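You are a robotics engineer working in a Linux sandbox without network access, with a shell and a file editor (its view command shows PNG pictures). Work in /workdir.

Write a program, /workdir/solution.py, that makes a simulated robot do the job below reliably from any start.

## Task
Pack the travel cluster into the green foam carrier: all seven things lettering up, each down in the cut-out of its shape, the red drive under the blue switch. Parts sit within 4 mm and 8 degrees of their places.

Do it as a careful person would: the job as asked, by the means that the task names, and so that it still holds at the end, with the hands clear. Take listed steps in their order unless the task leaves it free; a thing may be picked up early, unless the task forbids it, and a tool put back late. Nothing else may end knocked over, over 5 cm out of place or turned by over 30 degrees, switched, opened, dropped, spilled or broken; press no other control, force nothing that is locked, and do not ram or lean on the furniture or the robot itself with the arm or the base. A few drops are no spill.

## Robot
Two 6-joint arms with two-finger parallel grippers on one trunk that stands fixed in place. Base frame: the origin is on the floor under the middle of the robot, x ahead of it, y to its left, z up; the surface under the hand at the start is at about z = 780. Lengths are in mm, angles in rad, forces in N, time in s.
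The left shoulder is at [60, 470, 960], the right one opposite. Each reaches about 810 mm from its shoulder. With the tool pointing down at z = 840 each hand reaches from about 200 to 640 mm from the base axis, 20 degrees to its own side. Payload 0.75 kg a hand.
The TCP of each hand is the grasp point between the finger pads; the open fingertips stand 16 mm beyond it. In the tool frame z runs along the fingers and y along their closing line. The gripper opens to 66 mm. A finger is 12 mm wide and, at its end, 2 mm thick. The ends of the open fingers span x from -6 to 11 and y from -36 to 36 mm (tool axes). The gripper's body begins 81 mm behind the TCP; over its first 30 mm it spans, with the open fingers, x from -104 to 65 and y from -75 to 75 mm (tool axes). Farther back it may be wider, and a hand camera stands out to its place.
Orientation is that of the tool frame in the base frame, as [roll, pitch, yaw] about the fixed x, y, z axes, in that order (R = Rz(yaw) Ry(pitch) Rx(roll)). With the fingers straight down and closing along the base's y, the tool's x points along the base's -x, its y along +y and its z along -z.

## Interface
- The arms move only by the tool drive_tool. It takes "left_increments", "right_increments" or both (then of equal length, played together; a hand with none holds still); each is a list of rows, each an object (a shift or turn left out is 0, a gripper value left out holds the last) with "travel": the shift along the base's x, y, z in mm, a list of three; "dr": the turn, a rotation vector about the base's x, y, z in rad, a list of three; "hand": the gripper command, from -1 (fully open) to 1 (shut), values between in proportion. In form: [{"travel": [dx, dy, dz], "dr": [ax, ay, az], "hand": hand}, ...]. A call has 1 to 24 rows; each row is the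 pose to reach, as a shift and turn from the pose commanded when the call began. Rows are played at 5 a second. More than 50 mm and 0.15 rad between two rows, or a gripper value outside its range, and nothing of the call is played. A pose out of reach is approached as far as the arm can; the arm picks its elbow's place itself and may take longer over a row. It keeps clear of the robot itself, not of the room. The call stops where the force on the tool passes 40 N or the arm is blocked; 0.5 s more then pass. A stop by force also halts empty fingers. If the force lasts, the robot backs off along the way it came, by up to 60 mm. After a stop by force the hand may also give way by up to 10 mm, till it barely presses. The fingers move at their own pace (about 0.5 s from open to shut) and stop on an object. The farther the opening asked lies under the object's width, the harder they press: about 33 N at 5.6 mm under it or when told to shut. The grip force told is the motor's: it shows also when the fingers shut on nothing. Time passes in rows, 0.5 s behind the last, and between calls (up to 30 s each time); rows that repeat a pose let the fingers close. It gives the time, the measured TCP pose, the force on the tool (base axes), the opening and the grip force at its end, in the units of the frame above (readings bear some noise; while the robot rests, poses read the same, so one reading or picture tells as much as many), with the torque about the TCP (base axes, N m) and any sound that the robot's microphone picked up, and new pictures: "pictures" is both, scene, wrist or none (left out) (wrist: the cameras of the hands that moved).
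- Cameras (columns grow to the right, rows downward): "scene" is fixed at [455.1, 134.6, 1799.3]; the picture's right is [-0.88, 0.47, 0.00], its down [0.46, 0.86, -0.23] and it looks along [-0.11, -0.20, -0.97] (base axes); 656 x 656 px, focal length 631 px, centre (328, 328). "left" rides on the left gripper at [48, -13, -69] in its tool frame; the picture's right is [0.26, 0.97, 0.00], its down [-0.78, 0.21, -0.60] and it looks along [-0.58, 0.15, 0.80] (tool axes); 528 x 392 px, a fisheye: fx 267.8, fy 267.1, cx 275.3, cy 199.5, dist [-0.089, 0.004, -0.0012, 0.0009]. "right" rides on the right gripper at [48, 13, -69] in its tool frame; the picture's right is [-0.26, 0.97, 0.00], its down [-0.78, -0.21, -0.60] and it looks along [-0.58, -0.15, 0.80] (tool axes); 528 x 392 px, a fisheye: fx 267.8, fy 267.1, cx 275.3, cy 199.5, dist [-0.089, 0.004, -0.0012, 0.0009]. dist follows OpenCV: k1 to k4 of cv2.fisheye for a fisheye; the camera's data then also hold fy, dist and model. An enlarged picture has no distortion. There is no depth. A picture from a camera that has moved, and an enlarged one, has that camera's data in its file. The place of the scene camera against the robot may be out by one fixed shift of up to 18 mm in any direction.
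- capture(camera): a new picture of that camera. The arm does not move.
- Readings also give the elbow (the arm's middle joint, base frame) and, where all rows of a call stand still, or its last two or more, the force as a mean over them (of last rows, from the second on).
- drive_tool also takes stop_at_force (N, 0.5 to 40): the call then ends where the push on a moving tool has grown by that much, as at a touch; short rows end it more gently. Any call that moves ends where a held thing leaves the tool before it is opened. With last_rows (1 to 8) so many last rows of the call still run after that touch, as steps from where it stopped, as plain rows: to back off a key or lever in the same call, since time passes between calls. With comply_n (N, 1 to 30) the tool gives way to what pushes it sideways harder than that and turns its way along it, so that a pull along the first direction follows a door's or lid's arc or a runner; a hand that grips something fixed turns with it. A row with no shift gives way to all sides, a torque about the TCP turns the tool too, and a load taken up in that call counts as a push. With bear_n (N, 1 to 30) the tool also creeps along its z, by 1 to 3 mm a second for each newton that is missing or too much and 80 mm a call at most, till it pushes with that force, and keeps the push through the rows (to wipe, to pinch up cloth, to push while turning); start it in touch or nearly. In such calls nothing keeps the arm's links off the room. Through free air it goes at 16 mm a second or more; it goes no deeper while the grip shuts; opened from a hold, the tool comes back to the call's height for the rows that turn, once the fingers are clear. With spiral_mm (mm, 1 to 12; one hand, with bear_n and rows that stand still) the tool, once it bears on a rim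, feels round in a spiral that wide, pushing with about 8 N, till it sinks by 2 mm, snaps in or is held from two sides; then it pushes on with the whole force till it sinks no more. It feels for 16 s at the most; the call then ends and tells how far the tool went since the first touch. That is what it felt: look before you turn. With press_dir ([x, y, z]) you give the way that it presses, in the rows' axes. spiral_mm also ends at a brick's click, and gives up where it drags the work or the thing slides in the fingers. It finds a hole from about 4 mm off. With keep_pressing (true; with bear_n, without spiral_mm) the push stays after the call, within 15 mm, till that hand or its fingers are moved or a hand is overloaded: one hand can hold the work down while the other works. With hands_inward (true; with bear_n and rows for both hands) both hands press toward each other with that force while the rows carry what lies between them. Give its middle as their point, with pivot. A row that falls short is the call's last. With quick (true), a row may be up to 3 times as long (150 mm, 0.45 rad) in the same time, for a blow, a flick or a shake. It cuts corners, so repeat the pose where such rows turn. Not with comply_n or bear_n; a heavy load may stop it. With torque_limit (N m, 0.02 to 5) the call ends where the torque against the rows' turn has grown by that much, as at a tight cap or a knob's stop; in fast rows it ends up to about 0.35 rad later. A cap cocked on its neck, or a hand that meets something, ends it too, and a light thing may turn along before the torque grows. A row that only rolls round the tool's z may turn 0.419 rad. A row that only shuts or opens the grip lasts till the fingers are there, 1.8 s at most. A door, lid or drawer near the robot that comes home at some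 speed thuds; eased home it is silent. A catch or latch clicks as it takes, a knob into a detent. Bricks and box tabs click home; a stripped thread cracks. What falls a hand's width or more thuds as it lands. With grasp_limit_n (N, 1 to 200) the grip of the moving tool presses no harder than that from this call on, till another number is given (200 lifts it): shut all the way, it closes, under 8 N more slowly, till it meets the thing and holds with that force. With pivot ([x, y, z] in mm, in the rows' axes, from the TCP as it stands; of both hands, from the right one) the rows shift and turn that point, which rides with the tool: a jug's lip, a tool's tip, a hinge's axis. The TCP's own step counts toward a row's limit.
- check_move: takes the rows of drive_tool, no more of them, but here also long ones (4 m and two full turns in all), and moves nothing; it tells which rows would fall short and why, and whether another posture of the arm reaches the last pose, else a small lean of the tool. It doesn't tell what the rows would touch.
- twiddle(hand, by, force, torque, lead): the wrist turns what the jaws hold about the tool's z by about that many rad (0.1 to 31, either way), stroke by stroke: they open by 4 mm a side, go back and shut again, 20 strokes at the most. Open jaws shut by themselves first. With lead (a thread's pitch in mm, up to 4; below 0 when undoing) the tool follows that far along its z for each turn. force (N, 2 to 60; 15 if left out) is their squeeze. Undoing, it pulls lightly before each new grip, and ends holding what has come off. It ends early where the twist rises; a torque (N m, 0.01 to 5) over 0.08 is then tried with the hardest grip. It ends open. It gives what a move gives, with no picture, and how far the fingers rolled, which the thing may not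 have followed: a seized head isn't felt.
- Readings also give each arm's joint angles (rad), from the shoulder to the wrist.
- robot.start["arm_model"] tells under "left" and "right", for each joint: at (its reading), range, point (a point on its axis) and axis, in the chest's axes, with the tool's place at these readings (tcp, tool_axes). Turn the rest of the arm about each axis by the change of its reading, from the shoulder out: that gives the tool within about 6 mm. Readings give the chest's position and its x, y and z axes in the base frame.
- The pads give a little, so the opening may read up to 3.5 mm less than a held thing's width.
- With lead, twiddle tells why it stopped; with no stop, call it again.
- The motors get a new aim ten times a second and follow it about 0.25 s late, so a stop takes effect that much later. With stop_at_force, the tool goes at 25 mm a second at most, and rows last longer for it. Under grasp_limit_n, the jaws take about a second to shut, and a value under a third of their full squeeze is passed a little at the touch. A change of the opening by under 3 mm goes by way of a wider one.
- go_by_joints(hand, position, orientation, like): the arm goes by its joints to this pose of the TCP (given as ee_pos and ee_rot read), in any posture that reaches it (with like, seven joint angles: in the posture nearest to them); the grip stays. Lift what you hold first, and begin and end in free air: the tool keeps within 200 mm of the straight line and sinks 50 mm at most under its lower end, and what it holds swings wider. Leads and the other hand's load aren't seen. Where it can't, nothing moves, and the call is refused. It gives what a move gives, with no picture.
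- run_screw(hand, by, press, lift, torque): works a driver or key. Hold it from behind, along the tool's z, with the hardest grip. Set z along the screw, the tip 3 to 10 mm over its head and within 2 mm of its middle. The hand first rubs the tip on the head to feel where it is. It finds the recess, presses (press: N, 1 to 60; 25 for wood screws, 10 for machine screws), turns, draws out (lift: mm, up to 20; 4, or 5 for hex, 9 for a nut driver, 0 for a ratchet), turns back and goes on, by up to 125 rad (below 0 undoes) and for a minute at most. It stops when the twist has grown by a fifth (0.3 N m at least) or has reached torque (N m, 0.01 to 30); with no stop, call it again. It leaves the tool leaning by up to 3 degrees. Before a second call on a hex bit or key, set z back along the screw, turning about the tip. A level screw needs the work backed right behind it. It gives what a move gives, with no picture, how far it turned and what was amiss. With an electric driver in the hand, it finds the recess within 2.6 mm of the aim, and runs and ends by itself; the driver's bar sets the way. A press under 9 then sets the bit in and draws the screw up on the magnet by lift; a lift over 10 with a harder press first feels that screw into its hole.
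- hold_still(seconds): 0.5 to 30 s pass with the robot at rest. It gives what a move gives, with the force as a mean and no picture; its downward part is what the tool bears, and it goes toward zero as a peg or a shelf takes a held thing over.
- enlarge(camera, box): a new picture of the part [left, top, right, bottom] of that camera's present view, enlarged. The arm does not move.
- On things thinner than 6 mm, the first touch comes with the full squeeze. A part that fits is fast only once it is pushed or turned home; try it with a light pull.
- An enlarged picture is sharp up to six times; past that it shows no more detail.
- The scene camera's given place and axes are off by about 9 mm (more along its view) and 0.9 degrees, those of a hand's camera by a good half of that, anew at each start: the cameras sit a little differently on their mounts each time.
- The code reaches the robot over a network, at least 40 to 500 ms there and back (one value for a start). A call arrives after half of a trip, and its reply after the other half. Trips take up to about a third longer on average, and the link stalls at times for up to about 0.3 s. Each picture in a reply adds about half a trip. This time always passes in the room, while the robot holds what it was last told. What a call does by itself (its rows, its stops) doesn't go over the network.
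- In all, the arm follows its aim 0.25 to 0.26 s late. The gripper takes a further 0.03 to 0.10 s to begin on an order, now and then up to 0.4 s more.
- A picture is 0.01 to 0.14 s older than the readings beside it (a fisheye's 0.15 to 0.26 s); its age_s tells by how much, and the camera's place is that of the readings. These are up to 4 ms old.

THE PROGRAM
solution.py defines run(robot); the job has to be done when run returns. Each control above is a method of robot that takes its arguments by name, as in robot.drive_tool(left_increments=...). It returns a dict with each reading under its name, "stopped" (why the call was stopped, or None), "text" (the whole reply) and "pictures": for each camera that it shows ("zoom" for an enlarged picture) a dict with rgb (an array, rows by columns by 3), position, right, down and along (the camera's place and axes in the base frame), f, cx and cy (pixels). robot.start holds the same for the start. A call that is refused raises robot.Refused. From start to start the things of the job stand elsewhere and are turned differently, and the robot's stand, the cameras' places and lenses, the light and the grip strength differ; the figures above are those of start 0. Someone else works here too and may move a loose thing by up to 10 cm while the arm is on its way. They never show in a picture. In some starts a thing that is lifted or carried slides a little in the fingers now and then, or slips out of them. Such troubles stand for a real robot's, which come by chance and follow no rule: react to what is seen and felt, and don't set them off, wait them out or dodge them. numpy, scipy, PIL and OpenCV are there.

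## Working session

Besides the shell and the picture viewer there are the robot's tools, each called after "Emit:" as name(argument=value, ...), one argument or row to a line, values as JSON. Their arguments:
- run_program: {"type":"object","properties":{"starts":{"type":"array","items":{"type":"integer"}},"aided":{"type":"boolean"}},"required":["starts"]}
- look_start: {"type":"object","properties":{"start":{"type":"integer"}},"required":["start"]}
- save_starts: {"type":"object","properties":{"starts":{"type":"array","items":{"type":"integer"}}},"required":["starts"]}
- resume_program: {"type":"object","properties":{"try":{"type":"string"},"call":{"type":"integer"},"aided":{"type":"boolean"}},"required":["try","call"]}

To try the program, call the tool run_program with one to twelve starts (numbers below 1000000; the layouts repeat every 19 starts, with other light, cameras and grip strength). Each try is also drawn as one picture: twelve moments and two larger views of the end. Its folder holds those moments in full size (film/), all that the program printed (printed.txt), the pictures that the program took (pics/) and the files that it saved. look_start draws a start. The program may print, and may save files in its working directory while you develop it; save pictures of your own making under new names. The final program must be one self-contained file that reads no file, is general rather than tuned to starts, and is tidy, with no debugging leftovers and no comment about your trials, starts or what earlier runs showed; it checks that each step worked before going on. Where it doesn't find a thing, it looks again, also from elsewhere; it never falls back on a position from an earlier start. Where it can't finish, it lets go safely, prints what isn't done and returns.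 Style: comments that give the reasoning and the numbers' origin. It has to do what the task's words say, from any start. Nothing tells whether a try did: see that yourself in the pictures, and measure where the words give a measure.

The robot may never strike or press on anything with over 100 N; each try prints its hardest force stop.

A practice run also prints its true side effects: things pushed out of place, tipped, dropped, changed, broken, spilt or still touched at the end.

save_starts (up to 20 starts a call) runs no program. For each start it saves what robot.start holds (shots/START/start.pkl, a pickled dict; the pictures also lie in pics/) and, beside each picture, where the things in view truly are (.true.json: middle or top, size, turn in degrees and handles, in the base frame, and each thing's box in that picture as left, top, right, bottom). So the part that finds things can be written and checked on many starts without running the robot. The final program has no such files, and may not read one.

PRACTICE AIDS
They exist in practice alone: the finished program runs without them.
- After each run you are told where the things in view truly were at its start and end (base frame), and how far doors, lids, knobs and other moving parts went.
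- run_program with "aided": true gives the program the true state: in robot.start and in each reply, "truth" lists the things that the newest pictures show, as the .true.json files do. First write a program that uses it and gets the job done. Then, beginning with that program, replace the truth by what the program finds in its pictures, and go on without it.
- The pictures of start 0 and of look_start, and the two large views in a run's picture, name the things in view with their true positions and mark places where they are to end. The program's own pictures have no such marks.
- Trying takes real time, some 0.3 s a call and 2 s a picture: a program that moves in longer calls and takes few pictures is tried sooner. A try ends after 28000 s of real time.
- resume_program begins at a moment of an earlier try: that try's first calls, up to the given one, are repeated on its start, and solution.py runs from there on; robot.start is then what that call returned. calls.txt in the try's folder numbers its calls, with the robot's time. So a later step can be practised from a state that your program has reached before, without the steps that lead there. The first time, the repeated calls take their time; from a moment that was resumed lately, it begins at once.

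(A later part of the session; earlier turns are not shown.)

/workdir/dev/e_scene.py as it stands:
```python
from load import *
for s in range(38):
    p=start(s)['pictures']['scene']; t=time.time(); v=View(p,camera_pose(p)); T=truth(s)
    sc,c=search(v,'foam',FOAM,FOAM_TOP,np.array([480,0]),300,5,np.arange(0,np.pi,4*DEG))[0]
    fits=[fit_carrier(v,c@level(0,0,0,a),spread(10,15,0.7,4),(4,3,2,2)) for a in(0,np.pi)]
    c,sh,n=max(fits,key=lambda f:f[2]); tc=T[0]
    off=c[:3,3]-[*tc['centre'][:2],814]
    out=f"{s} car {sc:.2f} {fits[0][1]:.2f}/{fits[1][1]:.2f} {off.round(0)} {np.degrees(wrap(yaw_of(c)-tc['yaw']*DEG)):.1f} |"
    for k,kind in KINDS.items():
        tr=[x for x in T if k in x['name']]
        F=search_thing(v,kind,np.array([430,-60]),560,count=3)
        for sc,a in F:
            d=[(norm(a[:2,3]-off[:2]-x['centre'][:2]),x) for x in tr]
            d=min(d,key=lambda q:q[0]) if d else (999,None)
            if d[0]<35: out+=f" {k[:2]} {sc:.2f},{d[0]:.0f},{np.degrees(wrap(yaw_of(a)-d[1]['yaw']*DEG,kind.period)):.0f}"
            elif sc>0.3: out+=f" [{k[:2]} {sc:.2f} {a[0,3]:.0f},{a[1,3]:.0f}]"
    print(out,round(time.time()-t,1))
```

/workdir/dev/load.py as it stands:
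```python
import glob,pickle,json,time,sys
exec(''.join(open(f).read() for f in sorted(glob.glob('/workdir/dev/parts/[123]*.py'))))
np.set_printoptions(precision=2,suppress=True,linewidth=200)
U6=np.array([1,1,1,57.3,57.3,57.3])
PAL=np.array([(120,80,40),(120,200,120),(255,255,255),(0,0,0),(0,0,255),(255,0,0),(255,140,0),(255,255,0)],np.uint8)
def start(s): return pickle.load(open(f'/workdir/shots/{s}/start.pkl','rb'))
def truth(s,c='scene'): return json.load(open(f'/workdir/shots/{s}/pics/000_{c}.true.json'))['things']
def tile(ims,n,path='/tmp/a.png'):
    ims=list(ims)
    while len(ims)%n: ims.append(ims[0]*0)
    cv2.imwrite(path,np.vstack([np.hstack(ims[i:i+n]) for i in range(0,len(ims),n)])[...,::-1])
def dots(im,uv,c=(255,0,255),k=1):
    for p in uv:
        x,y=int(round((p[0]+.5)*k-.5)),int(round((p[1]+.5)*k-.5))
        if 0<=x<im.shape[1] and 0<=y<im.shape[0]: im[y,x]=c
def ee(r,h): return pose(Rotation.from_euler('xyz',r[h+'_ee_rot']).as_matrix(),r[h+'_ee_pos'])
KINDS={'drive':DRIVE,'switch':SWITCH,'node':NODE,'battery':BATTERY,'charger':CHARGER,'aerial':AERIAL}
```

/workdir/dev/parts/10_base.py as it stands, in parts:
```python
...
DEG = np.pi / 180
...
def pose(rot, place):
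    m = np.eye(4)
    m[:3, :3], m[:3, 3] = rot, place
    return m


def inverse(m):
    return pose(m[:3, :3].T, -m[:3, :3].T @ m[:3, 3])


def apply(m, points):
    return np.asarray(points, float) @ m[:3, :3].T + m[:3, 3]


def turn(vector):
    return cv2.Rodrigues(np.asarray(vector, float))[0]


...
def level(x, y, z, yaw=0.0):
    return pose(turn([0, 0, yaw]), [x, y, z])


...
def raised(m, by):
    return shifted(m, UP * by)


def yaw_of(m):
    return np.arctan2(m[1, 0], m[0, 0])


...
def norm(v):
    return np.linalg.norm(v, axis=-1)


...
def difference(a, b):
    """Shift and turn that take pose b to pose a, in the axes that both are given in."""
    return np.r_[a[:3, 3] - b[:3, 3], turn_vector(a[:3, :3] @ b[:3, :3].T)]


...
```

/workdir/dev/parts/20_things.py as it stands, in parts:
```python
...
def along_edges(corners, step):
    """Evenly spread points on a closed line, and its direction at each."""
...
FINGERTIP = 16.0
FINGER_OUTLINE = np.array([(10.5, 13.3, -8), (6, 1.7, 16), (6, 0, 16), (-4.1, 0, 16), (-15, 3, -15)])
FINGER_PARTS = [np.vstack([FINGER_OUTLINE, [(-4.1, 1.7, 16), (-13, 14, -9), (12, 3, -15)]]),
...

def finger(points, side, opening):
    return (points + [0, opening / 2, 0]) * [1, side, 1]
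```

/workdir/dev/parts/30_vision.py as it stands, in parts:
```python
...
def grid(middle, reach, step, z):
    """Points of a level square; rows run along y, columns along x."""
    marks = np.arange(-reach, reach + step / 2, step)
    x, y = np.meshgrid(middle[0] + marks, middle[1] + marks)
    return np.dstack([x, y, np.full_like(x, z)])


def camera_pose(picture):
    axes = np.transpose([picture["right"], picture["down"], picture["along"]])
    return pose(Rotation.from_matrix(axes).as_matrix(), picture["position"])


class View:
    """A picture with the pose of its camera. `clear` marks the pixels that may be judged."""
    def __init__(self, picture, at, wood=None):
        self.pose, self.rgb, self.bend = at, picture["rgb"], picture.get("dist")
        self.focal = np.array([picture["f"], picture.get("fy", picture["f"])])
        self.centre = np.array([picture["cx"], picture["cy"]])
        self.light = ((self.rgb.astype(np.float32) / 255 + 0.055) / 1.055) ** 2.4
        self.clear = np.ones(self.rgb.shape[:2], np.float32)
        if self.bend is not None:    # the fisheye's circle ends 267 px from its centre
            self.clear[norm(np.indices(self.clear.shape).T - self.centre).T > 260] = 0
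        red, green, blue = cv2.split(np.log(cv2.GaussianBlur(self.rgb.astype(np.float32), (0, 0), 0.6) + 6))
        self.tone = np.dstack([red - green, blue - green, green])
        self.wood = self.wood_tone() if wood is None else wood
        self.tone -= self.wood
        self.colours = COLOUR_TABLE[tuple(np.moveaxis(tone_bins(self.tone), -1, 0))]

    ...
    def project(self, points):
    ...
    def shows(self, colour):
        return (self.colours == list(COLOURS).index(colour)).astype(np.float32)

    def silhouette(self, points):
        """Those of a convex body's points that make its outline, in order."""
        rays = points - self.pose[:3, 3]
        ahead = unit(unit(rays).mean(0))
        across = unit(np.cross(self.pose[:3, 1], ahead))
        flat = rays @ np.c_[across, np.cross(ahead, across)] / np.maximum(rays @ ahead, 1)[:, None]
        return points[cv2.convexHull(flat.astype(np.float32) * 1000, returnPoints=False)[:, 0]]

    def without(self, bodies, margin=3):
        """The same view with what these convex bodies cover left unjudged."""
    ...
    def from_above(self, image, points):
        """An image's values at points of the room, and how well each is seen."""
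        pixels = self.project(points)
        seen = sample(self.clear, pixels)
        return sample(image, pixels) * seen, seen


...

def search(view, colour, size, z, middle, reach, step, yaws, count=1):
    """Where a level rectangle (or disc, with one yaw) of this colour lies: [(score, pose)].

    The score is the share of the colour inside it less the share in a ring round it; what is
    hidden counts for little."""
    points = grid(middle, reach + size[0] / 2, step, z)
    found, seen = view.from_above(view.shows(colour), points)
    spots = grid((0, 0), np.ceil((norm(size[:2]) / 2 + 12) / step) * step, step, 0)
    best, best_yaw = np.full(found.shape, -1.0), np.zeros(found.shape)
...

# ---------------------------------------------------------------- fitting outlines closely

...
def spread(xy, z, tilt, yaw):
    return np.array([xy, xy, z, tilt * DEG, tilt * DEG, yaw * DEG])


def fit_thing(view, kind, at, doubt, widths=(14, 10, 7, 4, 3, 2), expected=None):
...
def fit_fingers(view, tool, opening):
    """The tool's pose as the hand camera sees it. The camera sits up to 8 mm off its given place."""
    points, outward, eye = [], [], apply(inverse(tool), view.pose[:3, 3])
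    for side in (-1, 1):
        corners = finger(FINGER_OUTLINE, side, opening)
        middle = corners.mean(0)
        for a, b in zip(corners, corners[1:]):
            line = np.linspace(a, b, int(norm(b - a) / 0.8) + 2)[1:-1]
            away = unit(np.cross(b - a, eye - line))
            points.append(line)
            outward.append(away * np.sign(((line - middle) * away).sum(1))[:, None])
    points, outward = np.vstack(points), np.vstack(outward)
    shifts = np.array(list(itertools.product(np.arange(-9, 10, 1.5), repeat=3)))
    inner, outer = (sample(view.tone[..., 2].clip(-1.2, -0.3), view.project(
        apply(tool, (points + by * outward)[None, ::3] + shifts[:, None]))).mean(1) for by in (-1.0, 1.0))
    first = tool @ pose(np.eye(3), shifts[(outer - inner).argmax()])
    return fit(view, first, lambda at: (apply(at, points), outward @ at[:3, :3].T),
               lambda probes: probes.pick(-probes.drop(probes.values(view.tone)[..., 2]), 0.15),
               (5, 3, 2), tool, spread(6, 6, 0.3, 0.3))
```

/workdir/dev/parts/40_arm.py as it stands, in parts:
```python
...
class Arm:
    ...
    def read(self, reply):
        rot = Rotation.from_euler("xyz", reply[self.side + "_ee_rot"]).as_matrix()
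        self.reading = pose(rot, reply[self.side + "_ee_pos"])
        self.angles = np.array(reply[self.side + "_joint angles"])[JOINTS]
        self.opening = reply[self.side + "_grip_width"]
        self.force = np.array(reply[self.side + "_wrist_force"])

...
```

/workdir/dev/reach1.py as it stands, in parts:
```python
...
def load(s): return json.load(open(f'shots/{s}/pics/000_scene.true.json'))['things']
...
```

```bash
cd /workdir/dev; python3 - <<'E'
s=open('parts/30_vision.py').read()
a=s.index("def search(view"); b=s.index("# ---------------------------------------------------------------- fitting outlines closely")
s=s[:a]+'''def search(view, colour, size, z, middle, reach, step, yaws):
    """Where level rectangles (with one yaw: discs) of a colour lie: [(score, pose)], best first.

    The score is the share of the colour inside the shape, less a fine for the same colour in a
    ring round it; what is hidden counts for little."""
    points = grid(middle, reach + size[0] / 2, step, z)
    found, seen = view.from_above(view.shows(colour), points)
    found = cv2.morphologyEx(found, cv2.MORPH_CLOSE, np.ones((5, 5)))    # fills in the lettering
    pad = int((norm(size[:2]) / 2 + 12) / step) + 1
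    spots = grid((0, 0), pad * step, step, 0)
    outside = [(np.abs(spots @ turn([0, 0, yaw]))[..., :2] - size[:2] / 2).max(-1) for yaw in yaws]
    if len(yaws) == 1:
        outside = [norm(spots) - size[0] / 2]
    kernels = [[(area / area.sum()).astype(np.float32) for area in (gap < 0, (gap > 4) & (gap < 12))]
               for gap in outside]
    padded = [np.pad(image, pad) for image in (found, seen)]
    out = []
    for left, top, wide, high, area in cv2.connectedComponentsWithStats(np.uint8(found > 0.5))[2][1:]:
        if not 0.3 < area * step ** 2 / (size[0] * size[1]) < 8:
            continue
        parts = [image[top:top + high + 2 * pad, left:left + wide + 2 * pad] for image in padded]
        scores = []
        for pair in kernels:
            (inner, inner_seen), (ring, ring_seen) = (
                [cv2.matchTemplate(part, kernel, cv2.TM_CCORR) for part in parts] for kernel in pair)
            scores.append(inner / (0.7 * inner_seen + 0.3) - 1.5 * ring / (0.7 * ring_seen + 0.3))
        yaw, row, column = np.unravel_index(np.argmax(scores), np.shape(scores))
        place = points[top + row, left + column]
        if norm(place[:2] - middle[:2]) < reach:
            out.append((np.max(scores), level(*place, yaws[yaw])))
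    return sorted(out, key=lambda hit: -hit[0])


def search_thing(view, kind, middle, reach, z=TABLE):
    yaws = [0.0] if kind.round else np.arange(0, kind.period, 6 * DEG)
    lift = 0.6 * kind.height     # seen at a slant, the outline lies about this high
    found = search(view, kind.colour, kind.size, z + lift, middle, reach, 2.5, yaws)
    return [(score, raised(at, -lift)) for score, at in found if score > 0.25]


'''+s[b:]
open('parts/30_vision.py','w').write(s)
s=open('e_scene.py').read()
s=s.replace(",count=3","").replace("(4,3,2,2)","(7,4,3,2,2)")
open('e_scene.py','w').write(s)
E
python3 e_scene.py | cut -c1-260
cat > e_fing.py <<'E'
from load import *
ims=[]
for s in range(38):
    st=start(s); out=str(s)
    for h in('left','right'):
        p=st['pictures'][h]; v=View(p,camera_pose(p)); T=ee(st,h); t=time.time()
        T2,sh,n=fit_fingers(v,T,st[h+'_grip_width'])
        out+=f" | {difference(inverse(T)@T2,np.eye(4))*U6} {sh:.2f} {n} wood {v.wood}"
        if s<6:
            w=v.without([apply(T2,finger(P,sd,66)) for P in FINGER_PARTS for sd in(-1,1)])
            im=v.rgb.copy(); im[w.clear==0]=im[w.clear==0]//2+np.array([0,0,90],'u1'); ims.append(im)
    print(out,round(time.time()-t,2))
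tile(ims,3)
E
python3 e_fing.py
```

```text
0 car 0.85 0.84/0.39 [20.  5.  5.] 0.3 | dr 0.55,8,0 sw 0.97,1,2 no 0.99,4,-1 [no 0.53 808,82] [no 0.47 750,-428] ba 0.78,0,-1 ae 0.99,2,-3 0.9
1 car 0.87 1.00/0.49 [-12.  17.  16.] -0.4 | dr 0.94,8,-3 sw 1.00,4,-1 no 0.97,8,0 no 0.93,6,1 [no 0.50 770,92] [no 0.44 200,-52] [no 0.43 200,125] ba 0.88,9,-3 ch 0.92,12,-1 [ch 0.64 746,-510] ae 0.97,6,-3 1.2
2 car 0.62 0.61/0.32 [-2. 17. -9.] 1.1 | dr 0.99,2,0 sw 0.96,6,3 no 0.98,2,-3 no 0.64,8,2 [no 0.56 778,95] [no 0.41 730,-278] ba 0.94,3,2 ch 0.95,3,-1 ae 0.96,0,0 0.8
3 car 0.77 0.42/0.94 [18. -2. 24.] -0.1 | dr 0.76,5,-3 sw 0.97,7,-2 no 1.00,8,1 no 0.98,6,0 [no 0.68 220,-135] [no 0.54 810,-25] ba 0.71,16,-2 ch 0.91,6,1 ae 0.84,12,-1 1.1
4 car 0.98 1.00/0.48 [10. -7. -0.] 0.8 | dr 0.99,3,2 sw 0.95,1,-3 no 0.99,2,1 no 0.68,4,2 [no 0.55 915,110] [no 0.55 235,-192] [no 0.49 272,-12] [no 0.47 112,-248] [no 0.34 800,-165] ba 1.00,3,1 ch 1.00,5,-1 ae 0.83,2,4 1.2
5 car 0.78 0.78/0.37 [-15.  13.  14.] -0.6 | sw 0.97,7,-3 no 1.00,6,-2 no 0.94,4,-4 [no 0.48 775,140] [no 0.38 722,-148] ba 0.97,1,2 ae 0.64,9,2 1.1
6 car 0.95 0.44/0.95 [  8. -20.  -8.] 0.9 | dr 0.99,3,-2 sw 0.97,2,-1 no 0.98,4,0 no 0.86,3,-2 [no 0.62 818,108] [no 0.56 240,-28] [no 0.46 158,-515] [no 0.46 158,-515] [no 0.34 750,-175] ba 1.00,2,-1 ch 0.94,8,1 ae 0.81,6,-3 0.9
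7 car 0.92 0.47/1.00 [ 1. -0.  5.] 0.1 | dr 1.00,3,-1 sw 0.97,3,2 no 0.99,0,3 no 0.98,1,2 [no 0.60 800,80] [no 0.59 218,-100] ba 0.75,9,1 ae 0.82,2,-1 1.1
8 car 0.95 0.93/0.43 [-22.  -9. -15.] -0.3 | dr 0.98,4,-2 sw 0.88,3,2 no 0.90,5,1 no 0.89,6,-4 [no 0.47 700,-475] [no 0.46 762,25] ba 0.82,7,-2 ch 0.95,1,1 ae 0.98,5,-0 1.0
9 car 0.87 0.46/0.97 [ -4. -15.  16.] -0.2 | dr 0.99,3,-1 sw 0.99,7,1 no 0.99,5,2 no 0.67,15,11 [no 0.62 782,-35] [no 0.56 198,-230] [no 0.36 735,-328] [no 0.30 -32,-230] ba 0.59,4,1 ae 1.00,4,4 1.0
10 car 0.92 0.48/1.00 [-5. 10.  5.] -0.2 | dr 0.99,3,-4 sw 0.96,3,2 no 0.98,2,-1 no 0.71,4,-3 [no 0.55 40,105] [no 0.46 778,188] [no 0.46 682,-468] [no 0.44 708,-308] [no 0.36 745,-185] [no 0.32 -88,82] ba 0.96,1,-2 ch 0.80,1,1 ae 0.90,1,-3 1.0
11 car 0.99 1.00/0.48 [15. 16.  8.] 0.7 | dr 0.99,4,0 sw 0.99,1,0 no 0.99,1,2 no 0.94,8,0 [no 0.57 442,-582] [no 0.53 850,42] [no 0.36 808,-255] ba 0.73,1,3 ch 0.97,4,-7 ae 0.82,6,3 [ae 0.33 775,-452] 1.0
12 car 1.00 0.47/1.00 [14. 12. 11.] -0.2 | dr 0.99,1,1 sw 0.98,3,3 no 0.99,3,-1 no 0.98,1,-2 [no 0.76 160,-455] [no 0.67 905,90] [no 0.50 22,-435] [no 0.40 82,138] [no 0.35 112,-328] [no 0.32 215,140] ba 0.94,3,-2 ch 0.98,2,-7 ae 0.98,3,0 [ae 0.31 818,-408] 1.
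13 car 0.74 0.39/0.77 [-10.  -5.  15.] 0.1 | dr 0.98,1,-1 sw 0.75,10,2 no 0.97,7,0 no 0.60,8,1 [no 0.56 778,78] ba 0.98,4,1 ch 0.97,3,-2 ae 1.00,4,4 0.9
14 car 0.97 1.00/0.48 [ -0. -12.  -5.] -0.4 | dr 0.98,5,-2 sw 0.96,3,-1 no 0.95,6,-3 no 0.94,7,-2 [no 0.76 228,-138] [no 0.44 832,15] [no 0.39 192,48] [no 0.37 -45,112] ba 0.97,5,0 ch 0.95,5,7 ae 0.94,6,1 1.2
15 car 0.94 0.46/0.98 [-25.  -8.  13.] 0.8 | dr 0.99,3,0 sw 0.90,10,0 no 0.99,3,-1 [no 0.57 752,-25] no 0.38,34,-84 [no 0.37 700,-420] ba 0.91,2,2 ch 0.97,3,-1 ae 0.82,6,-1 0.8
16 car 1.00 1.00/0.49 [16.  5. -3.] 0.8 | dr 0.42,30,-49 sw 0.97,2,-1 no 0.98,5,3 [no 0.63 228,20] [no 0.57 800,35] [no 0.53 48,-325] [no 0.35 755,-252] ba 0.95,3,-2 ch 0.89,2,-3 ae 1.00,5,0 0.8
17 car 0.92 1.00/0.47 [-4. -2.  8.] -0.2 | dr 0.92,6,0 sw 0.98,6,-2 no 1.00,2,-2 [no 0.89 218,60] no 0.74,6,-1 [no 0.68 830,178] [no 0.62 722,90] [no 0.50 788,-302] ba 0.98,5,1 ch 0.96,3,0 ae 0.95,5,3 1.1
18 car 0.97 0.99/0.48 [15.  1.  1.] -0.0 | dr 0.96,2,0 sw 0.98,2,-2 no 0.98,0,0 no 0.94,4,1 [no 0.56 240,-82] [no 0.51 800,-22] [no 0.41 -62,108] [no 0.38 232,140] [no 0.36 625,-322] ba 0.95,1,-1 ch 0.81,4,-4 ae 0.78,1,4 1.0
19 car 0.97 0.47/1.00 [20. -5. -8.] -0.4 | dr 1.00,2,0 sw 0.96,5,2 no 1.00,2,-1 no 0.94,7,-3 [no 0.58 870,55] [no 0.57 225,-208] [no 0.38 220,28] [no 0.35 755,-232] ba 0.98,6,-1 ch 0.95,4,-2 ae 0.94,2,-3 1.0
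20 car 0.92 1.00/0.48 [11. -1.  0.] 0.5 | dr 0.99,2,3 sw 0.98,3,-1 no 0.98,2,0 no 0.85,3,1 [no 0.58 225,-102] [no 0.57 85,128] [no 0.52 795,80] ba 0.83,0,-3 ch 0.90,3,-1 ae 1.00,1,-3 1.3
21 car 0.74 1.00/0.47 [-21.  15.  28.] 1.2 | dr 0.88,11,0 sw 0.98,11,3 no 0.68,14,3 [no 0.66 -62,112] [no 0.65 178,145] [no 0.61 178,-62] [no 0.48 728,-388] ba 0.86,8,2 ch 0.98,3,-1 ae 1.00,5,0 0.9
22 car 0.73 0.48/1.00 [-33.   1.  15.] -0.4 | dr 0.82,8,-3 sw 0.98,5,-2 no 0.99,6,1 no 0.85,10,0 [no 0.66 85,-112] [no 0.53 798,-25] [no 0.47 720,-512] ba 0.83,15,-2 ch 0.98,4,1 ae 0.79,8,-1 1.0
23 car 0.98 1.00/0.48 [-3.  9. -7.] -0.2 | dr 0.91,4,-4 sw 0.97,3,-3 no 0.98,2,1 no 0.82,4,-4 [no 0.57 210,-62] [no 0.47 832,135] ba 0.89,4,1 ch 0.93,4,-1 ae 0.96,2,4 1.2
24 car 0.92 1.00/0.47 [-1.  8. 10.] 0.8 | dr 0.98,7,0 sw 0.98,9,3 no 0.96,8,-2 no 0.81,7,2 [no 0.50 105,150] [no 0.49 108,-55] [no 0.45 778,-355] ba 0.74,7,2 ch 0.75,8,-4 ae 0.74,7,2 0.9
25 car 0.69 0.49/1.00 [ 6. -3. 34.] -0.2 | dr 0.95,15,-2 sw 0.97,12,-1 no 0.89,14,0 no 0.85,13,-2 [no 0.69 790,128] [no 0.44 730,-375] ba 0.97,10,-1 ch 0.89,18,-5 ae 0.60,28,-3 0.9
26 car 0.93 0.47/1.00 [ -8. -14.  -6.] 0.1 | dr 1.00,1,-1 sw 0.96,3,2 no 0.99,1,2 no 0.97,4,3 [no 0.69 198,-120] [no 0.48 775,62] ba 0.79,1,1 ch 0.96,1,1 ae 0.94,1,-1 0.9
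27 car 0.93 1.00/0.46 [18.  8. 10.] 0.2 | dr 0.99,1,-2 sw 0.97,8,2 no 0.88,5,-4 no 0.79,0,1 ba 0.90,3,-2 ch 0.97,2,1 ae 0.99,1,-0 0.8
28 car 0.96 1.00/0.46 [10. -9. 12.] 0.2 | dr 0.99,5,-1 sw 0.98,2,1 no 0.91,4,2 no 0.83,6,-7 [no 0.65 235,105] [no 0.37 750,-322] ba 0.66,3,7 ch 0.94,4,-4 ae 0.90,6,4 1.0
29 car 0.86 0.47/0.91 [-10.   3.  -0.] -0.0 | dr 0.98,6,2 sw 0.97,2,2 no 0.98,2,-1 no 0.83,2,-3 [no 0.61 788,170] [no 0.55 218,-32] ba 0.62,7,-2 ch 0.94,3,1 ae 0.89,3,-3 0.8
30 car 0.99 0.99/0.45 [-20.  15.   4.] 1.0 | dr 0.97,5,0 sw 0.42,11,-12 no 0.99,3,2 no 0.97,7,1 [no 0.54 812,48] [no 0.54 178,-145] [no 0.45 175,98] ba 0.97,3,3 ch 0.95,3,-1 ae 0.41,20,3 1.1
31 car 1.00 0.48/1.00 [ 1. -5. 15.] -0.9 | dr 1.00,4,1 sw 0.99,5,-3 no 1.00,5,-1 no 0.98,5,-2 [no 0.72 218,-70] [no 0.38 840,-310] [no 0.37 58,140] [no 0.34 -48,110] [no 0.33 242,138] ba 0.91,11,-2 ch 0.99,4,-6 ae 1.00,4,0 1.1
32 car 0.92 0.46/1.00 [-10.   2.  -5.] 0.2 | dr 0.59,17,71 sw 0.97,2,2 no 1.00,1,0 no 0.99,1,1 [no 0.50 360,-245] [no 0.50 772,80] [no 0.39 738,-298] [no 0.36 550,-195] ba 0.60,7,-5 ch 0.95,4,-2 ae 0.74,4,4 1.0
33 car 0.91 1.00/0.48 [-1.  8. 18.] 0.7 | dr 0.99,1,4 sw 0.96,15,-1 no 0.99,1,-3 [no 0.76 248,-15] no 0.70,12,3 [no 0.56 910,32] [no 0.38 798,-342] [no 0.33 278,-258] ba 0.94,2,0 ch 0.98,1,7 ae 0.96,2,1 0.9
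34 car 0.86 0.44/0.94 [-23.   7.  13.] -0.4 | dr 0.98,8,0 sw 0.99,1,0 no 0.97,9,-1 [no 0.63 358,-490] [no 0.45 780,-32] [no 0.44 718,-502] ba 0.97,9,2 ae 0.65,6,-1 0.8
35 car 0.95 1.00/0.45 [  9. -13.  11.] 0.6 | sw 0.98,6,-1 no 0.98,6,3 no 0.98,4,2 [no 0.59 870,2] ch 0.81,3,3 ae 0.96,6,0 0.8
36 car 0.99 1.00/0.47 [ 23. -12.   9.] 0.8 | dr 0.98,5,0 sw 0.98,6,-2 no 0.99,2,-2 no 0.84,5,-1 [no 0.59 295,-112] [no 0.51 858,170] ba 0.93,3,1 ch 0.96,5,0 [ch 0.35 840,-437] ae 0.83,4,3 1.1
37 car 0.89 0.47/1.00 [ -6. -22.  12.] -0.8 | dr 0.97,9,0 sw 0.98,3,-2 no 0.98,1,0 no 0.91,9,1 [no 0.55 215,60] [no 0.39 780,-48] ba 0.88,10,-1 ch 0.99,12,-4 ae 0.71,14,4 1.0
0 | [ 6.38 -0.93  0.82  0.01  0.05  0.12] 0.96 169 wood [ 0.34 -0.45  4.4 ] | [ 1.09 -0.26  0.96 -0.03 -0.03 -0.11] 0.98 173 wood [ 0.28 -0.42  4.85] 0.06
1 | [ 5.32 -0.68 -1.    0.16 -0.   -0.15] 1.00 176 wood [ 0.32 -0.45  4.52] | [-2.37 -0.64  1.31 -0.02 -0.06 -0.07] 0.98 172 wood [ 0.33 -0.46  4.75] 0.06
2 | [ 5.04 -1.71 -4.42 -0.19 -0.02  0.48] 0.96 169 wood [ 0.35 -0.47  4.46] | [ 8.95  2.45 -1.13 -0.06  0.07  0.01] 0.97 157 wood [ 0.31 -0.45  4.83] 0.06
3 | [-0.22  4.69 -0.19 -0.17  0.01  0.32] 0.98 173 wood [ 0.3  -0.44  4.5 ] | [ 3.52 -2.92  1.19 -0.01  0.08  0.2 ] 0.89 157 wood [ 0.27 -0.44  4.56] 0.06
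4 | [-1.79  4.9   0.91 -0.05 -0.07  0.06] 0.88 155 wood [ 0.29 -0.44  4.65] | [ 5.69 -0.44 -4.32 -0.09  0.03  0.23] 0.95 164 wood [ 0.34 -0.48  4.75] 0.06
5 | [10.71 -2.8  -4.09  0.14 -0.03 -0.24] 0.94 166 wood [ 0.28 -0.4   4.63] | [ 7.06 -1.42 -8.8   0.24 -0.05 -0.19] 0.95 160 wood [ 0.32 -0.47  4.47] 0.05
6 | [ 6.11  6.77 -5.62 -0.13  0.03  0.15] 0.67 118 wood [ 0.29 -0.41  4.52] | [  3.59  -0.47 -10.81   0.    -0.     0.03] 0.93 159 wood [ 0.3  -0.46  4.59] 0.05
7 | [ 0.19  6.24  1.    0.2  -0.06 -0.26] 0.95 168 wood [ 0.37 -0.45  4.56] | [ 9.51 -0.01  1.04 -0.05  0.07  0.08] 0.98 164 wood [ 0.3  -0.43  4.81] 0.05
8 | [ 7.23 -5.03 -9.48  0.1  -0.06  0.1 ] 0.99 175 wood [ 0.34 -0.47  4.33] | [-5.87  3.26  0.89  0.01  0.08 -0.05] 0.97 170 wood [ 0.28 -0.45  4.68] 0.05
9 | [-0.16  1.24 -0.66  0.09  0.1  -0.09] 1.00 176 wood [ 0.31 -0.45  4.65] | [2.12 0.06 6.75 0.01 0.16 0.  ] 0.93 164 wood [ 0.29 -0.44  4.95] 0.05
10 | [ 5.64  1.98 -1.85  0.02  0.16 -0.05] 0.96 169 wood [ 0.28 -0.46  4.64] | [-0.8  -4.89  1.47  0.07  0.11  0.02] 0.95 168 wood [ 0.32 -0.47  4.73] 0.05
11 | [  8.16  -0.99 -10.82   0.07   0.04  -0.06] 0.88 155 wood [ 0.29 -0.46  4.55] | [ 6.29  2.33 -0.98 -0.09  0.02  0.41] 0.90 149 wood [ 0.36 -0.48  4.31] 0.05
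12 | [11.86 -0.52 -5.09 -0.02  0.04  0.15] 0.99 175 wood [ 0.31 -0.43  4.47] | [ 4.46  1.69 -1.39  0.22  0.05 -0.35] 0.89 151 wood [ 0.33 -0.45  4.6 ] 0.06
13 | [ 8.17 -1.79 -0.52  0.05  0.07 -0.15] 0.95 168 wood [ 0.3  -0.47  4.69] | [ 7.92  2.01  1.94 -0.12 -0.    0.15] 1.00 166 wood [ 0.2  -0.39  4.82] 0.05
14 | [ 0.55 -6.09  7.25 -0.    0.02  0.08] 0.92 162 wood [ 0.31 -0.46  4.76] | [-0.78 -1.54  5.07 -0.13  0.05  0.09] 0.91 161 wood [ 0.32 -0.46  4.65] 0.06
15 | [ 3.45 -6.86  9.12  0.01  0.06  0.08] 0.98 172 wood [ 0.29 -0.4   4.86] | [ 1.03  3.48  3.81 -0.33 -0.04  0.47] 0.98 168 wood [ 0.25 -0.38  4.83] 0.05
16 | [ 7.18  2.61  4.41  0.11 -0.04  0.07] 0.97 170 wood [ 0.33 -0.46  4.72] | [ 5.87 -1.36  5.79  0.03  0.17 -0.14] 0.95 167 wood [ 0.3  -0.44  4.93] 0.05
17 | [10.04  1.47 -7.95 -0.28 -0.01  0.82] 0.80 141 wood [ 0.31 -0.45  4.37] | [-2.1   0.48  7.49 -0.15  0.03  0.1 ] 0.97 170 wood [ 0.27 -0.47  5.01] 0.06
18 | [-4.03 -2.96  4.03  0.32  0.   -0.37] 0.93 164 wood [ 0.31 -0.46  4.87] | [ 4.64  4.42 -2.22  0.28  0.05 -0.53] 0.96 158 wood [ 0.34 -0.48  4.72] 0.06
19 | [ 1.72  2.25  3.78 -0.05  0.01 -0.03] 0.86 152 wood [ 0.25 -0.4   4.69] | [ 4.71 -0.19  2.34 -0.07 -0.03  0.02] 0.91 158 wood [ 0.23 -0.43  4.79] 0.05
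20 | [ 4.5  -0.78 -5.64 -0.42 -0.    0.96] 0.79 139 wood [ 0.32 -0.46  4.66] | [ 0.01  1.92 13.3   0.15  0.09 -0.32] 0.98 173 wood [ 0.28 -0.45  4.79] 0.06
21 | [ 1.38 -4.11 -1.37  0.12  0.07 -0.09] 1.00 176 wood [ 0.31 -0.44  4.56] | [10.82 -2.48  9.35  0.1   0.05 -0.01] 0.40 70 wood [ 0.32 -0.48  4.69] 0.05
22 | [ 6.72  0.03  4.44 -0.22 -0.04  0.34] 1.00 176 wood [ 0.29 -0.37  4.81] | [-3.76  6.24  6.88 -0.29 -0.02  0.4 ] 0.95 166 wood [ 0.23 -0.37  4.96] 0.05
23 | [ 4.98  0.05  3.33  0.18  0.06 -0.09] 0.89 157 wood [ 0.33 -0.45  4.49] | [ 4.84 -0.54 -1.74 -0.06  0.07 -0.05] 0.95 165 wood [ 0.32 -0.45  4.67] 0.05
24 | [ 1.33 -2.15 -0.28  0.08  0.01  0.01] 0.90 159 wood [ 0.31 -0.43  4.62] | [ 1.98 -0.24 -5.26 -0.26 -0.01  0.42] 0.91 160 wood [ 0.31 -0.42  4.64] 0.06
25 | [ 3.11 -2.66  1.01  0.31 -0.01 -0.34] 0.93 164 wood [ 0.3  -0.45  4.61] | [-0.12 -0.39  6.16  0.03 -0.02 -0.03] 0.91 161 wood [ 0.29 -0.45  4.91] 0.06
26 | [ 0.72 -0.15 10.96  0.06  0.12 -0.04] 0.91 161 wood [ 0.28 -0.46  4.8 ] | [-2.02 -2.2   3.12  0.05  0.06 -0.03] 0.89 157 wood [ 0.3  -0.47  4.88] 0.06
27 | [ 4.89 -0.58  1.73  0.24 -0.01 -0.49] 0.93 164 wood [ 0.26 -0.44  4.55] | [ 9.08  0.28 -7.47  0.15 -0.07 -0.3 ] 0.93 154 wood [ 0.32 -0.46  4.53] 0.05
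28 | [-1.81  4.24  3.59 -0.14  0.09  0.12] 1.00 176 wood [ 0.33 -0.45  4.64] | [ 7.08 -5.22  7.6   0.09  0.01 -0.04] 0.96 169 wood [ 0.32 -0.48  5.03] 0.06
29 | [ 5.63 -1.69 -4.07 -0.05  0.08  0.05] 0.91 160 wood [ 0.3  -0.49  4.68] | [-0.53  1.06  4.67 -0.17  0.03  0.23] 0.86 151 wood [ 0.23 -0.44  5.11] 0.05
30 | [-2.73 -2.09 13.46 -0.01  0.06 -0.01] 0.96 169 wood [ 0.29 -0.45  4.74] | [-0.12 -1.12  0.98  0.23 -0.1  -0.26] 0.99 175 wood [ 0.32 -0.48  4.7 ] 0.05
31 | [-7.09 -0.36 -0.36  0.05  0.05 -0.06] 0.33 58 wood [ 0.3  -0.43  3.96] | [ 2.26 -0.19 13.13 -0.07  0.04  0.02] 0.97 171 wood [ 0.27 -0.42  4.79] 0.05
32 | [ 5.    5.86 -9.78 -0.35 -0.02  0.79] 0.84 148 wood [ 0.26 -0.42  4.6 ] | [ 5.07 -3.83  3.67 -0.2   0.12  0.25] 1.00 176 wood [ 0.27 -0.44  5.08] 0.06
33 | [ 6.55  2.59  4.8  -0.19  0.07  0.45] 0.90 159 wood [ 0.32 -0.43  4.6 ] | [ 8.75  2.96 -0.02 -0.13 -0.    0.2 ] 0.95 155 wood [ 0.26 -0.4   4.83] 0.05
34 | [-1.85 -2.8  11.19  0.13  0.1  -0.08] 0.90 159 wood [ 0.29 -0.43  4.85] | [ 0.82  4.94 -5.14 -0.21  0.01  0.54] 0.83 139 wood [ 0.28 -0.39  4.72] 0.05
35 | [ 1.82  2.44 -5.66 -0.38  0.    0.83] 0.85 150 wood [ 0.36 -0.49  4.6 ] | [ 1.54 -2.11  4.99  0.07  0.02 -0.23] 0.98 172 wood [ 0.25 -0.43  4.8 ] 0.05
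36 | [ 8.58 -0.45  0.24 -0.07 -0.1   0.18] 0.81 143 wood [ 0.33 -0.44  4.6 ] | [ 0.64  2.66 -0.5  -0.05  0.03 -0.09] 0.98 170 wood [ 0.31 -0.44  4.88] 0.05
37 | [ 0.48 -2.46 11.09 -0.03 -0.03  0.09] 0.93 164 wood [ 0.31 -0.46  4.68] | [ 3.71  2.49 -3.28  0.08  0.12 -0.05] 1.00 167 wood [ 0.31 -0.45  4.68] 0.05
```

View /tmp/a.png

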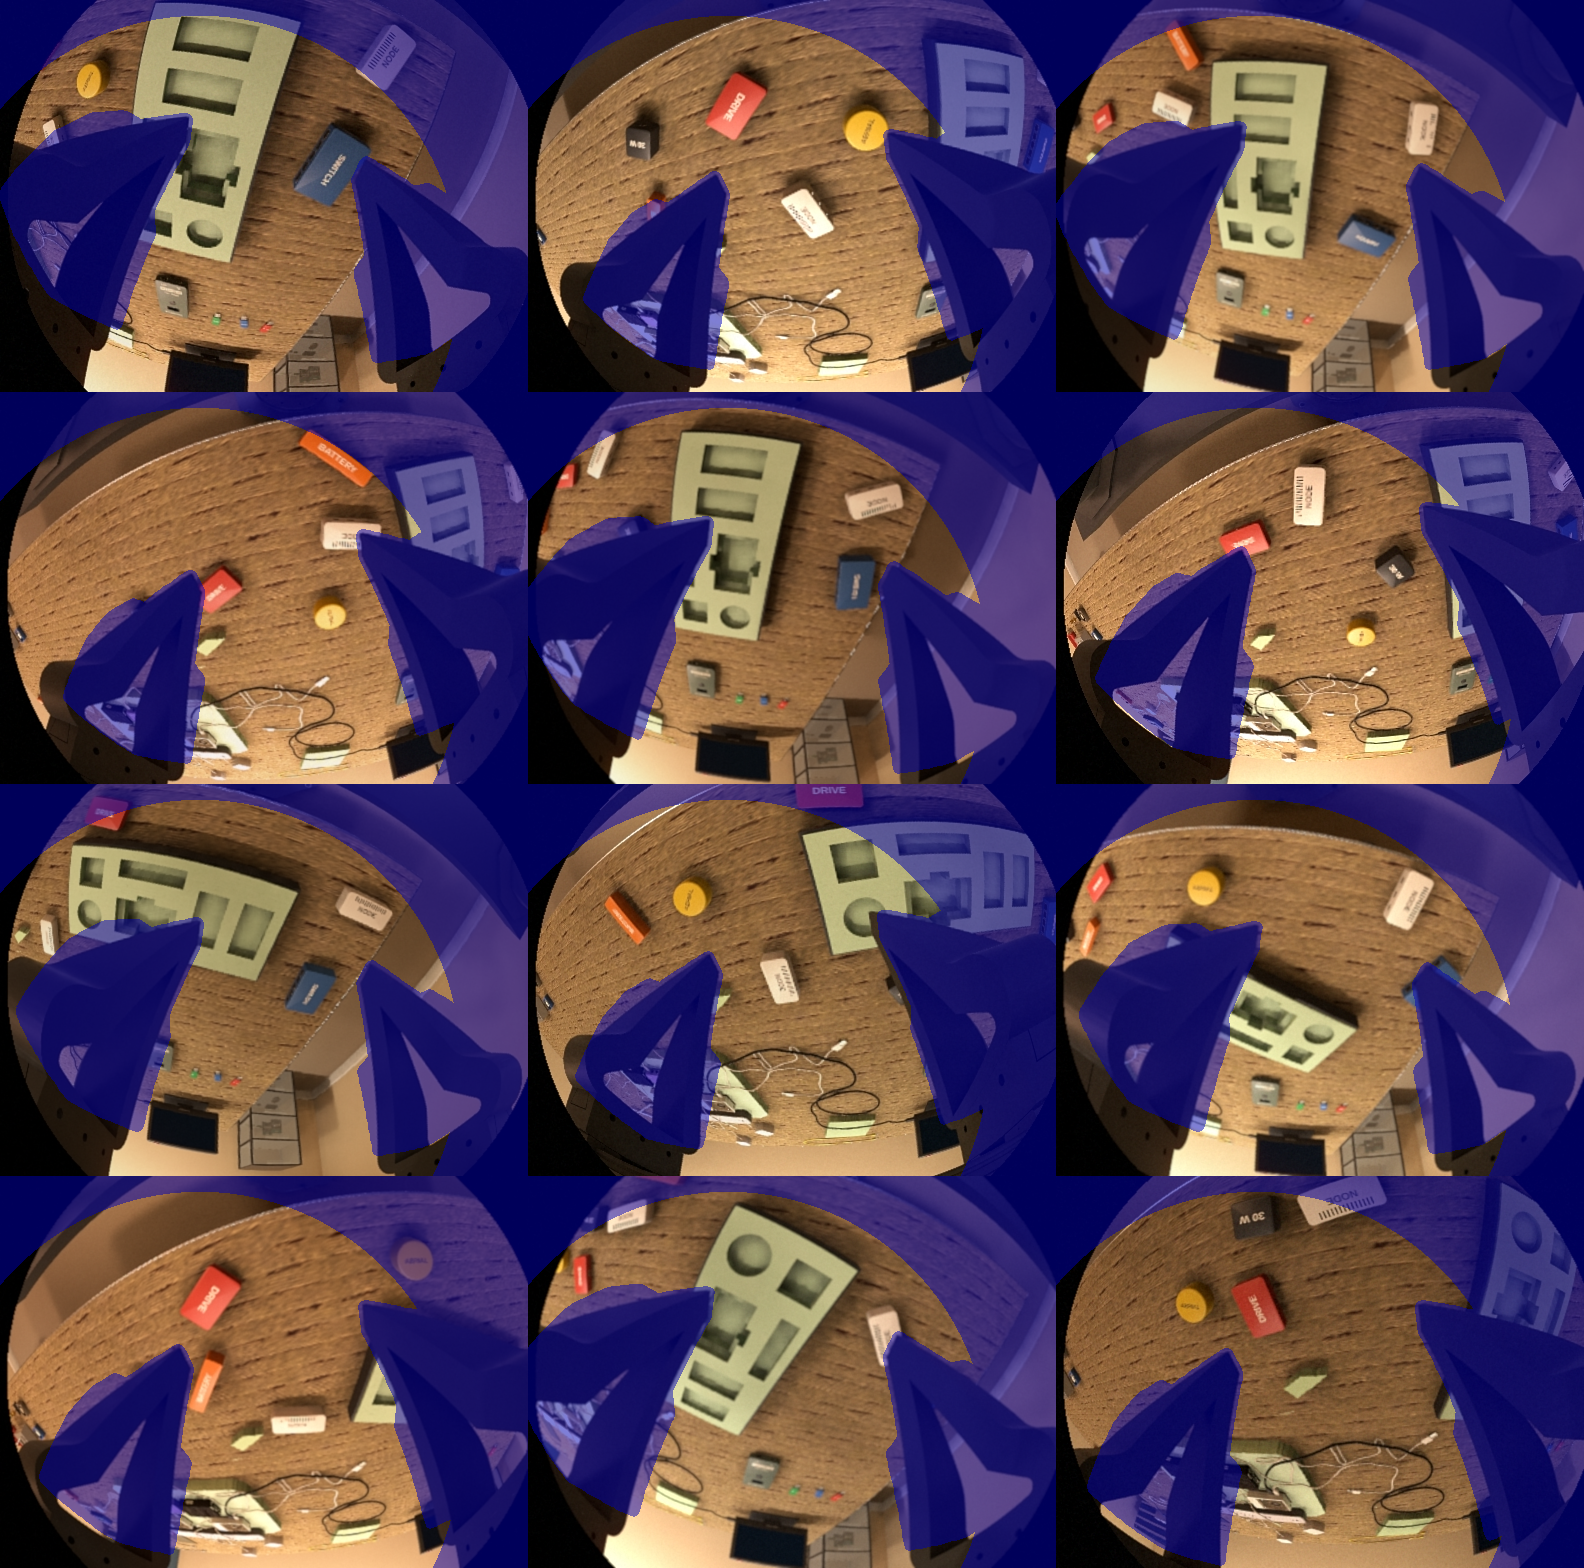

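```bash
cd /workdir/dev; python3 - <<'E'
s=open('parts/30_vision.py').read()
s=s.replace("""            self.clear[norm(np.indices(self.clear.shape).T - self.centre).T > 260] = 0
""","""            rows, columns = np.indices(self.clear.shape)
            self.clear[np.hypot(columns - self.centre[0], rows - self.centre[1]) > 261] = 0
""")
s=s.replace("""    shifts = np.array(list(itertools.product(np.arange(-9, 10, 1.5), repeat=3)))
""","""    across, deep = np.arange(-14, 15, 1.4), np.arange(-24, 25, 3.0)
    shifts = np.array(list(itertools.product(across, across, deep))) @ view.pose[:3, :3].T @ tool[:3, :3]
""").replace("spread(6, 6, 0.3, 0.3)","spread(7, 7, 0.5, 0.5)").replace("sits up to 8 mm off","sits some 5 mm off")
open('parts/30_vision.py','w').write(s)
s=open('parts/20_things.py').read()
a=s.index("FINGER_OUTLINE"); b=s.index("def finger(")
s=s[:a]+"""FINGER_OUTLINE = np.array([(13.8, 13.3, -8), (9.3, 1.7, 16), (9.3, 0, 16), (-0.8, 0, 16), (-11.7, 3, -15)])
FINGER_PARTS = [np.vstack([FINGER_OUTLINE, [(-0.8, 1.7, 16), (-9.7, 14, -9), (15, 3, -15)]]),
                np.array([(x, y, z) for x, y, z in
                          [(-12, 3, -15), (-10, 14, -8), (-11, 24, -12), (-14, 30, -24), (-26, 36, -55),
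                           (-26, 5, -55), (15, 3, -15), (14, 14, -8), (15, 24, -12), (17, 30, -24),
                           (22, 36, -55), (22, 5, -55)]])]


"""+s[b:]
open('parts/20_things.py','w').write(s)
E
python3 e_fing.py | awk '{print}' | sed 's/wood \[[^]]*\]//g' | sed -n '1,38p' | cut -c1-140
cat > e_thing.py <<'E'
from load import *
L=pickle.load(open(f'/workdir/runs/004_start1/log.pkl','rb')); st=start(1)
wood={h:View(st['pictures'][h],camera_pose(st['pictures'][h])).wood for h in('left','right')}
ims=[]
for r in L[:24]:
    for h,p in r.get('pictures',{}).items():
        if h=='zoom': continue
        v=View(p,camera_pose(p),wood[h]); T=ee(r,h); kind=KINDS[r['tag']]
        T2,sh,n=fit_fingers(v,T,66); print(h,'fingers',difference(inverse(T)@T2,np.eye(4))*U6,round(sh,2))
        v=v.without([apply(T2,finger(P,sd,66)) for P in FINGER_PARTS for sd in(-1,1)])
        t=time.time(); F=search_thing(v,kind,T[:3,3],130); t1=time.time()
        at,sh,n=fit_thing(v,kind,F[0][1],spread(15,8,3,15))
        print(r['tag'],round(F[0][0],2),F[0][1][:3,3],round(np.degrees(yaw_of(F[0][1]))),'->',difference(at,np.eye(4))[:3],np.degrees(yaw_of(at)).round(1),np.degrees(at[:2,2]),round(sh,2),n,round(t1-t,2),round(time.time()-t1,2))
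        im=cv2.resize(v.rgb,None,fx=2,fy=2,interpolation=cv2.INTER_CUBIC); dots(im,v.project(along_edges(v.silhouette(apply(at,kind.hull)),.7)[0]),(0,255,255),2)
        c=(v.project(apply(at,[0,0,10]))*2).astype(int); x=max(0,c[0]-250); y=max(0,c[1]-270); ims.append(im[y:y+520,x:x+500])
tile(ims,3)
E
python3 e_thing.py
```

```text
0 | [  7.41   1.89 -12.77  -0.16   0.07   1.35] 0.86 152  | [-2.2  -0.29  0.93 -0.13 -0.07 -0.18] 0.98 173  0.18
1 | [  6.54   2.21 -14.16  -0.2   -0.02   1.2 ] 0.91 160  | [-5.66 -0.66  1.28 -0.08 -0.14 -0.11] 0.98 172  0.17
2 | [ 1.75 -1.69 -4.44 -0.13 -0.05  0.58] 0.97 170  | [ 5.63  2.44 -1.16 -0.12  0.23  0.01] 0.97 171  0.18
3 | [-3.51  4.69 -0.19 -0.16  0.    0.37] 0.98 173  | [ 0.16 -3.23 -0.47  0.35  0.15 -0.67] 0.68 119  0.17
4 | [-5.09  4.9   0.89 -0.07 -0.16  0.07] 0.88 155  | [ 2.38 -0.43 -4.33 -0.09  0.11  0.28] 0.95 168  0.16
5 | [ 11.57   0.3  -17.26  -0.07  -0.07   0.88] 0.81 143  | [  6.1    2.33 -16.17  -0.15  -0.08   0.94] 0.86 152  0.16
6 | [ 2.84  6.8  -5.57 -0.19  0.03  0.23] 0.67 118  | [  0.29  -0.46 -10.82   0.01   0.02   0.05] 0.93 163  0.16
7 | [-3.11  6.26  0.99  0.25 -0.12 -0.28] 0.95 168  | [ 6.21 -0.01  1.03 -0.06  0.17  0.09] 0.98 173  0.15
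8 | [ 3.94 -4.99 -9.51  0.22 -0.12  0.18] 0.99 175  | [-9.16  3.25  0.89 -0.02  0.18 -0.07] 0.97 170  0.15
9 | [  1.64   3.61 -14.17  -0.49   0.03   1.54] 0.87 153  | [ 1.15  3.35 -1.04 -0.24  0.28  1.11] 0.90 158  0.14
10 | [ 2.35  1.98 -1.85  0.02  0.34 -0.06] 0.96 169  | [-4.12 -4.88  1.5   0.14  0.26  0.06] 0.95 168  0.17
11 | [  4.87  -0.98 -10.83   0.09   0.06  -0.05] 0.88 155  | [ 2.27  2.24 -5.78  0.16  0.09 -0.11] 0.53 93  0.15
12 | [ 8.5  -0.51 -5.09  0.02  0.1   0.14] 0.98 173  | [ 1.16  1.7  -1.37  0.25  0.1  -0.38] 0.90 158  0.14
13 | [  9.01   1.19 -13.74  -0.26  -0.03   1.04] 0.89 156  | [ 4.62  2.    1.93 -0.17 -0.    0.15] 1.00 176  0.15
14 | [-2.75 -6.08  7.25  0.04  0.06  0.12] 0.93 163  | [-1.82  1.53 -2.04 -0.43  0.16  1.23] 0.85 149  0.15
15 | [ 0.16 -6.84  9.11  0.06  0.13  0.12] 0.98 172  | [ 0.45  6.81 -4.66 -0.59  0.05  1.73] 0.89 157  0.14
16 | [ 3.9   2.66  4.37  0.26 -0.07  0.15] 0.97 170  | [ 4.68  1.89 -1.63 -0.18  0.45  0.78] 0.90 158  0.14
17 | [  8.5   -1.22 -14.95   0.15   0.09   0.72] 0.82 145  | [-5.4   0.46  7.48 -0.24  0.06  0.07] 0.97 170  0.14
18 | [-7.34 -2.95  4.04  0.43  0.01 -0.38] 0.93 164  | [ 1.37  4.4  -2.18  0.27  0.05 -0.67] 0.95 168  0.14
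19 | [-1.59  2.25  3.82 -0.11  0.02 -0.05] 0.86 152  | [ 3.74  3.09 -5.28 -0.27  0.    1.03] 0.85 149  0.14
20 | [-3.23 -3.41  6.2   0.09 -0.16  0.33] 0.99 175  | [-3.28  1.91 13.32  0.14  0.22 -0.4 ] 0.99 174  0.15
21 | [-1.91 -4.09 -1.38  0.18  0.14 -0.07] 0.99 175  | [10.26  0.93  2.61  0.07  0.33  0.13] 0.84 148  0.14
22 | [ 3.42  0.02  4.44 -0.27 -0.07  0.36] 1.00 176  | [-7.07  6.23  6.87 -0.34 -0.01  0.45] 0.96 169  0.15
23 | [ 1.7   0.09  3.28  0.33  0.16 -0.03] 0.89 157  | [ 1.55 -0.57 -1.75 -0.16  0.17 -0.1 ] 0.95 168  0.15
24 | [-1.97 -2.12 -0.29  0.17  0.02  0.06] 0.90 159  | [-1.33 -0.24 -5.27 -0.28 -0.01  0.46] 0.91 161  0.14
25 | [-0.19 -2.63  0.99  0.44 -0.01 -0.34] 0.94 165  | [-3.42 -0.39  6.14  0.06 -0.04 -0.03] 0.92 162  0.14
26 | [-2.58 -0.14 10.97  0.11  0.27 -0.02] 0.93 163  | [-5.32 -2.19  3.13  0.08  0.12 -0.01] 0.89 157  0.15
27 | [  6.02   2.2  -11.64  -0.11  -0.11   0.68] 0.88 154  | [ 5.79  0.26 -7.47  0.13 -0.19 -0.38] 0.94 165  0.14
28 | [-5.11  4.23  3.61 -0.2   0.19  0.11] 1.00 176  | [ 5.69 -2.01  0.85 -0.09  0.03  0.76] 0.88 155  0.14
29 | [ 2.33 -1.7  -4.07 -0.07  0.16  0.03] 0.91 160  | [-3.82  1.05  4.66 -0.21  0.05  0.25] 0.86 152  0.14
30 | [-6.04 -2.09 13.49 -0.03  0.13 -0.02] 0.96 169  | [-0.91  2.17 -6.35 -0.2  -0.02  0.85] 0.89 157  0.15
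31 | [  3.71   4.88 -27.82  -0.09  -0.08   0.57] 0.76 134  | [-1.03 -0.21 13.13 -0.12  0.1  -0.01] 0.97 171  0.14
32 | [  3.37   3.43 -15.29   0.23   0.01   0.35] 0.82 144  | [ 1.78 -3.86  3.65 -0.28  0.27  0.25] 1.00 176  0.14
33 | [ 3.26  2.6   4.79 -0.19  0.15  0.52] 0.90 159  | [ 7.94  6.58 -8.72 -0.26  0.    1.23] 0.80 141  0.13
34 | [-5.16 -2.79 11.24  0.23  0.2  -0.06] 0.90 158  | [ -3.42   4.8  -11.48   0.06   0.03  -0.07] 0.51 89  0.14
35 | [-1.4   2.59 -6.15 -0.34 -0.    1.31] 0.90 159  | [ 0.43  1.02 -2.   -0.19  0.04  0.77] 0.89 157  0.13
36 | [  9.67   2.33 -13.54  -0.15  -0.28   1.19] 0.79 139  | [-2.65  2.63 -0.52 -0.13  0.06 -0.15] 0.97 170  0.13
37 | [-2.82 -2.46 11.09 -0.02 -0.08  0.11] 0.93 164  | [  2.92   6.08 -11.42  -0.32   0.27   1.27] 0.89 156  0.13
left fingers [ 0.79 -0.96 -0.64  0.39  0.04 -0.24] 1.0
switch 0.93 [559.4 320.3 780. ] 72 -> [559.21 317.67 780.21] 74.3 [-2.79 -2.53] 0.99 194 0.07 0.03
left fingers [  6.08   2.24 -14.03  -0.19  -0.04   1.15] 0.88
node 0.98 [340.2 318.7 780. ] 12 -> [336.43 317.8  780.24] 11.3 [-3.12  0.43] 1.0 176 0.13 0.03
right fingers [-5.95 -0.42  1.42 -0.14 -0.11 -0.13] 1.0
drive 1.0 [ 456.2 -274.5  780. ] 114 -> [ 456.95 -274.59  776.92] 116.8 [-0.03  1.71] 0.9 150 0.06 0.03
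right fingers [-3.2   2.38 -6.09 -0.4  -0.07  1.06] 0.88
battery 0.94 [310.6 -60.2 780. ] 48 -> [307.84 -61.38 777.  ] 45.0 [-1.63 -0.15] 0.97 180 0.07 0.03
right fingers [-6.04 -0.37  1.65 -0.11 -0.16 -0.13] 1.0
charger 0.57 [ 472.5 -425.5  780. ] 30 -> [ 474.51 -424.64  776.53] 30.8 [-0.81  3.67] 0.77 113 0.02 0.03
right fingers [-5.77 -0.65  1.36 -0.08 -0.21 -0.14] 1.0
aerial 0.92 [ 537.7 -109.   780. ] 0 -> [ 538.95 -109.38  775.76] -0.4 [-1.43  3.38] 1.0 110 0.0 0.03
```

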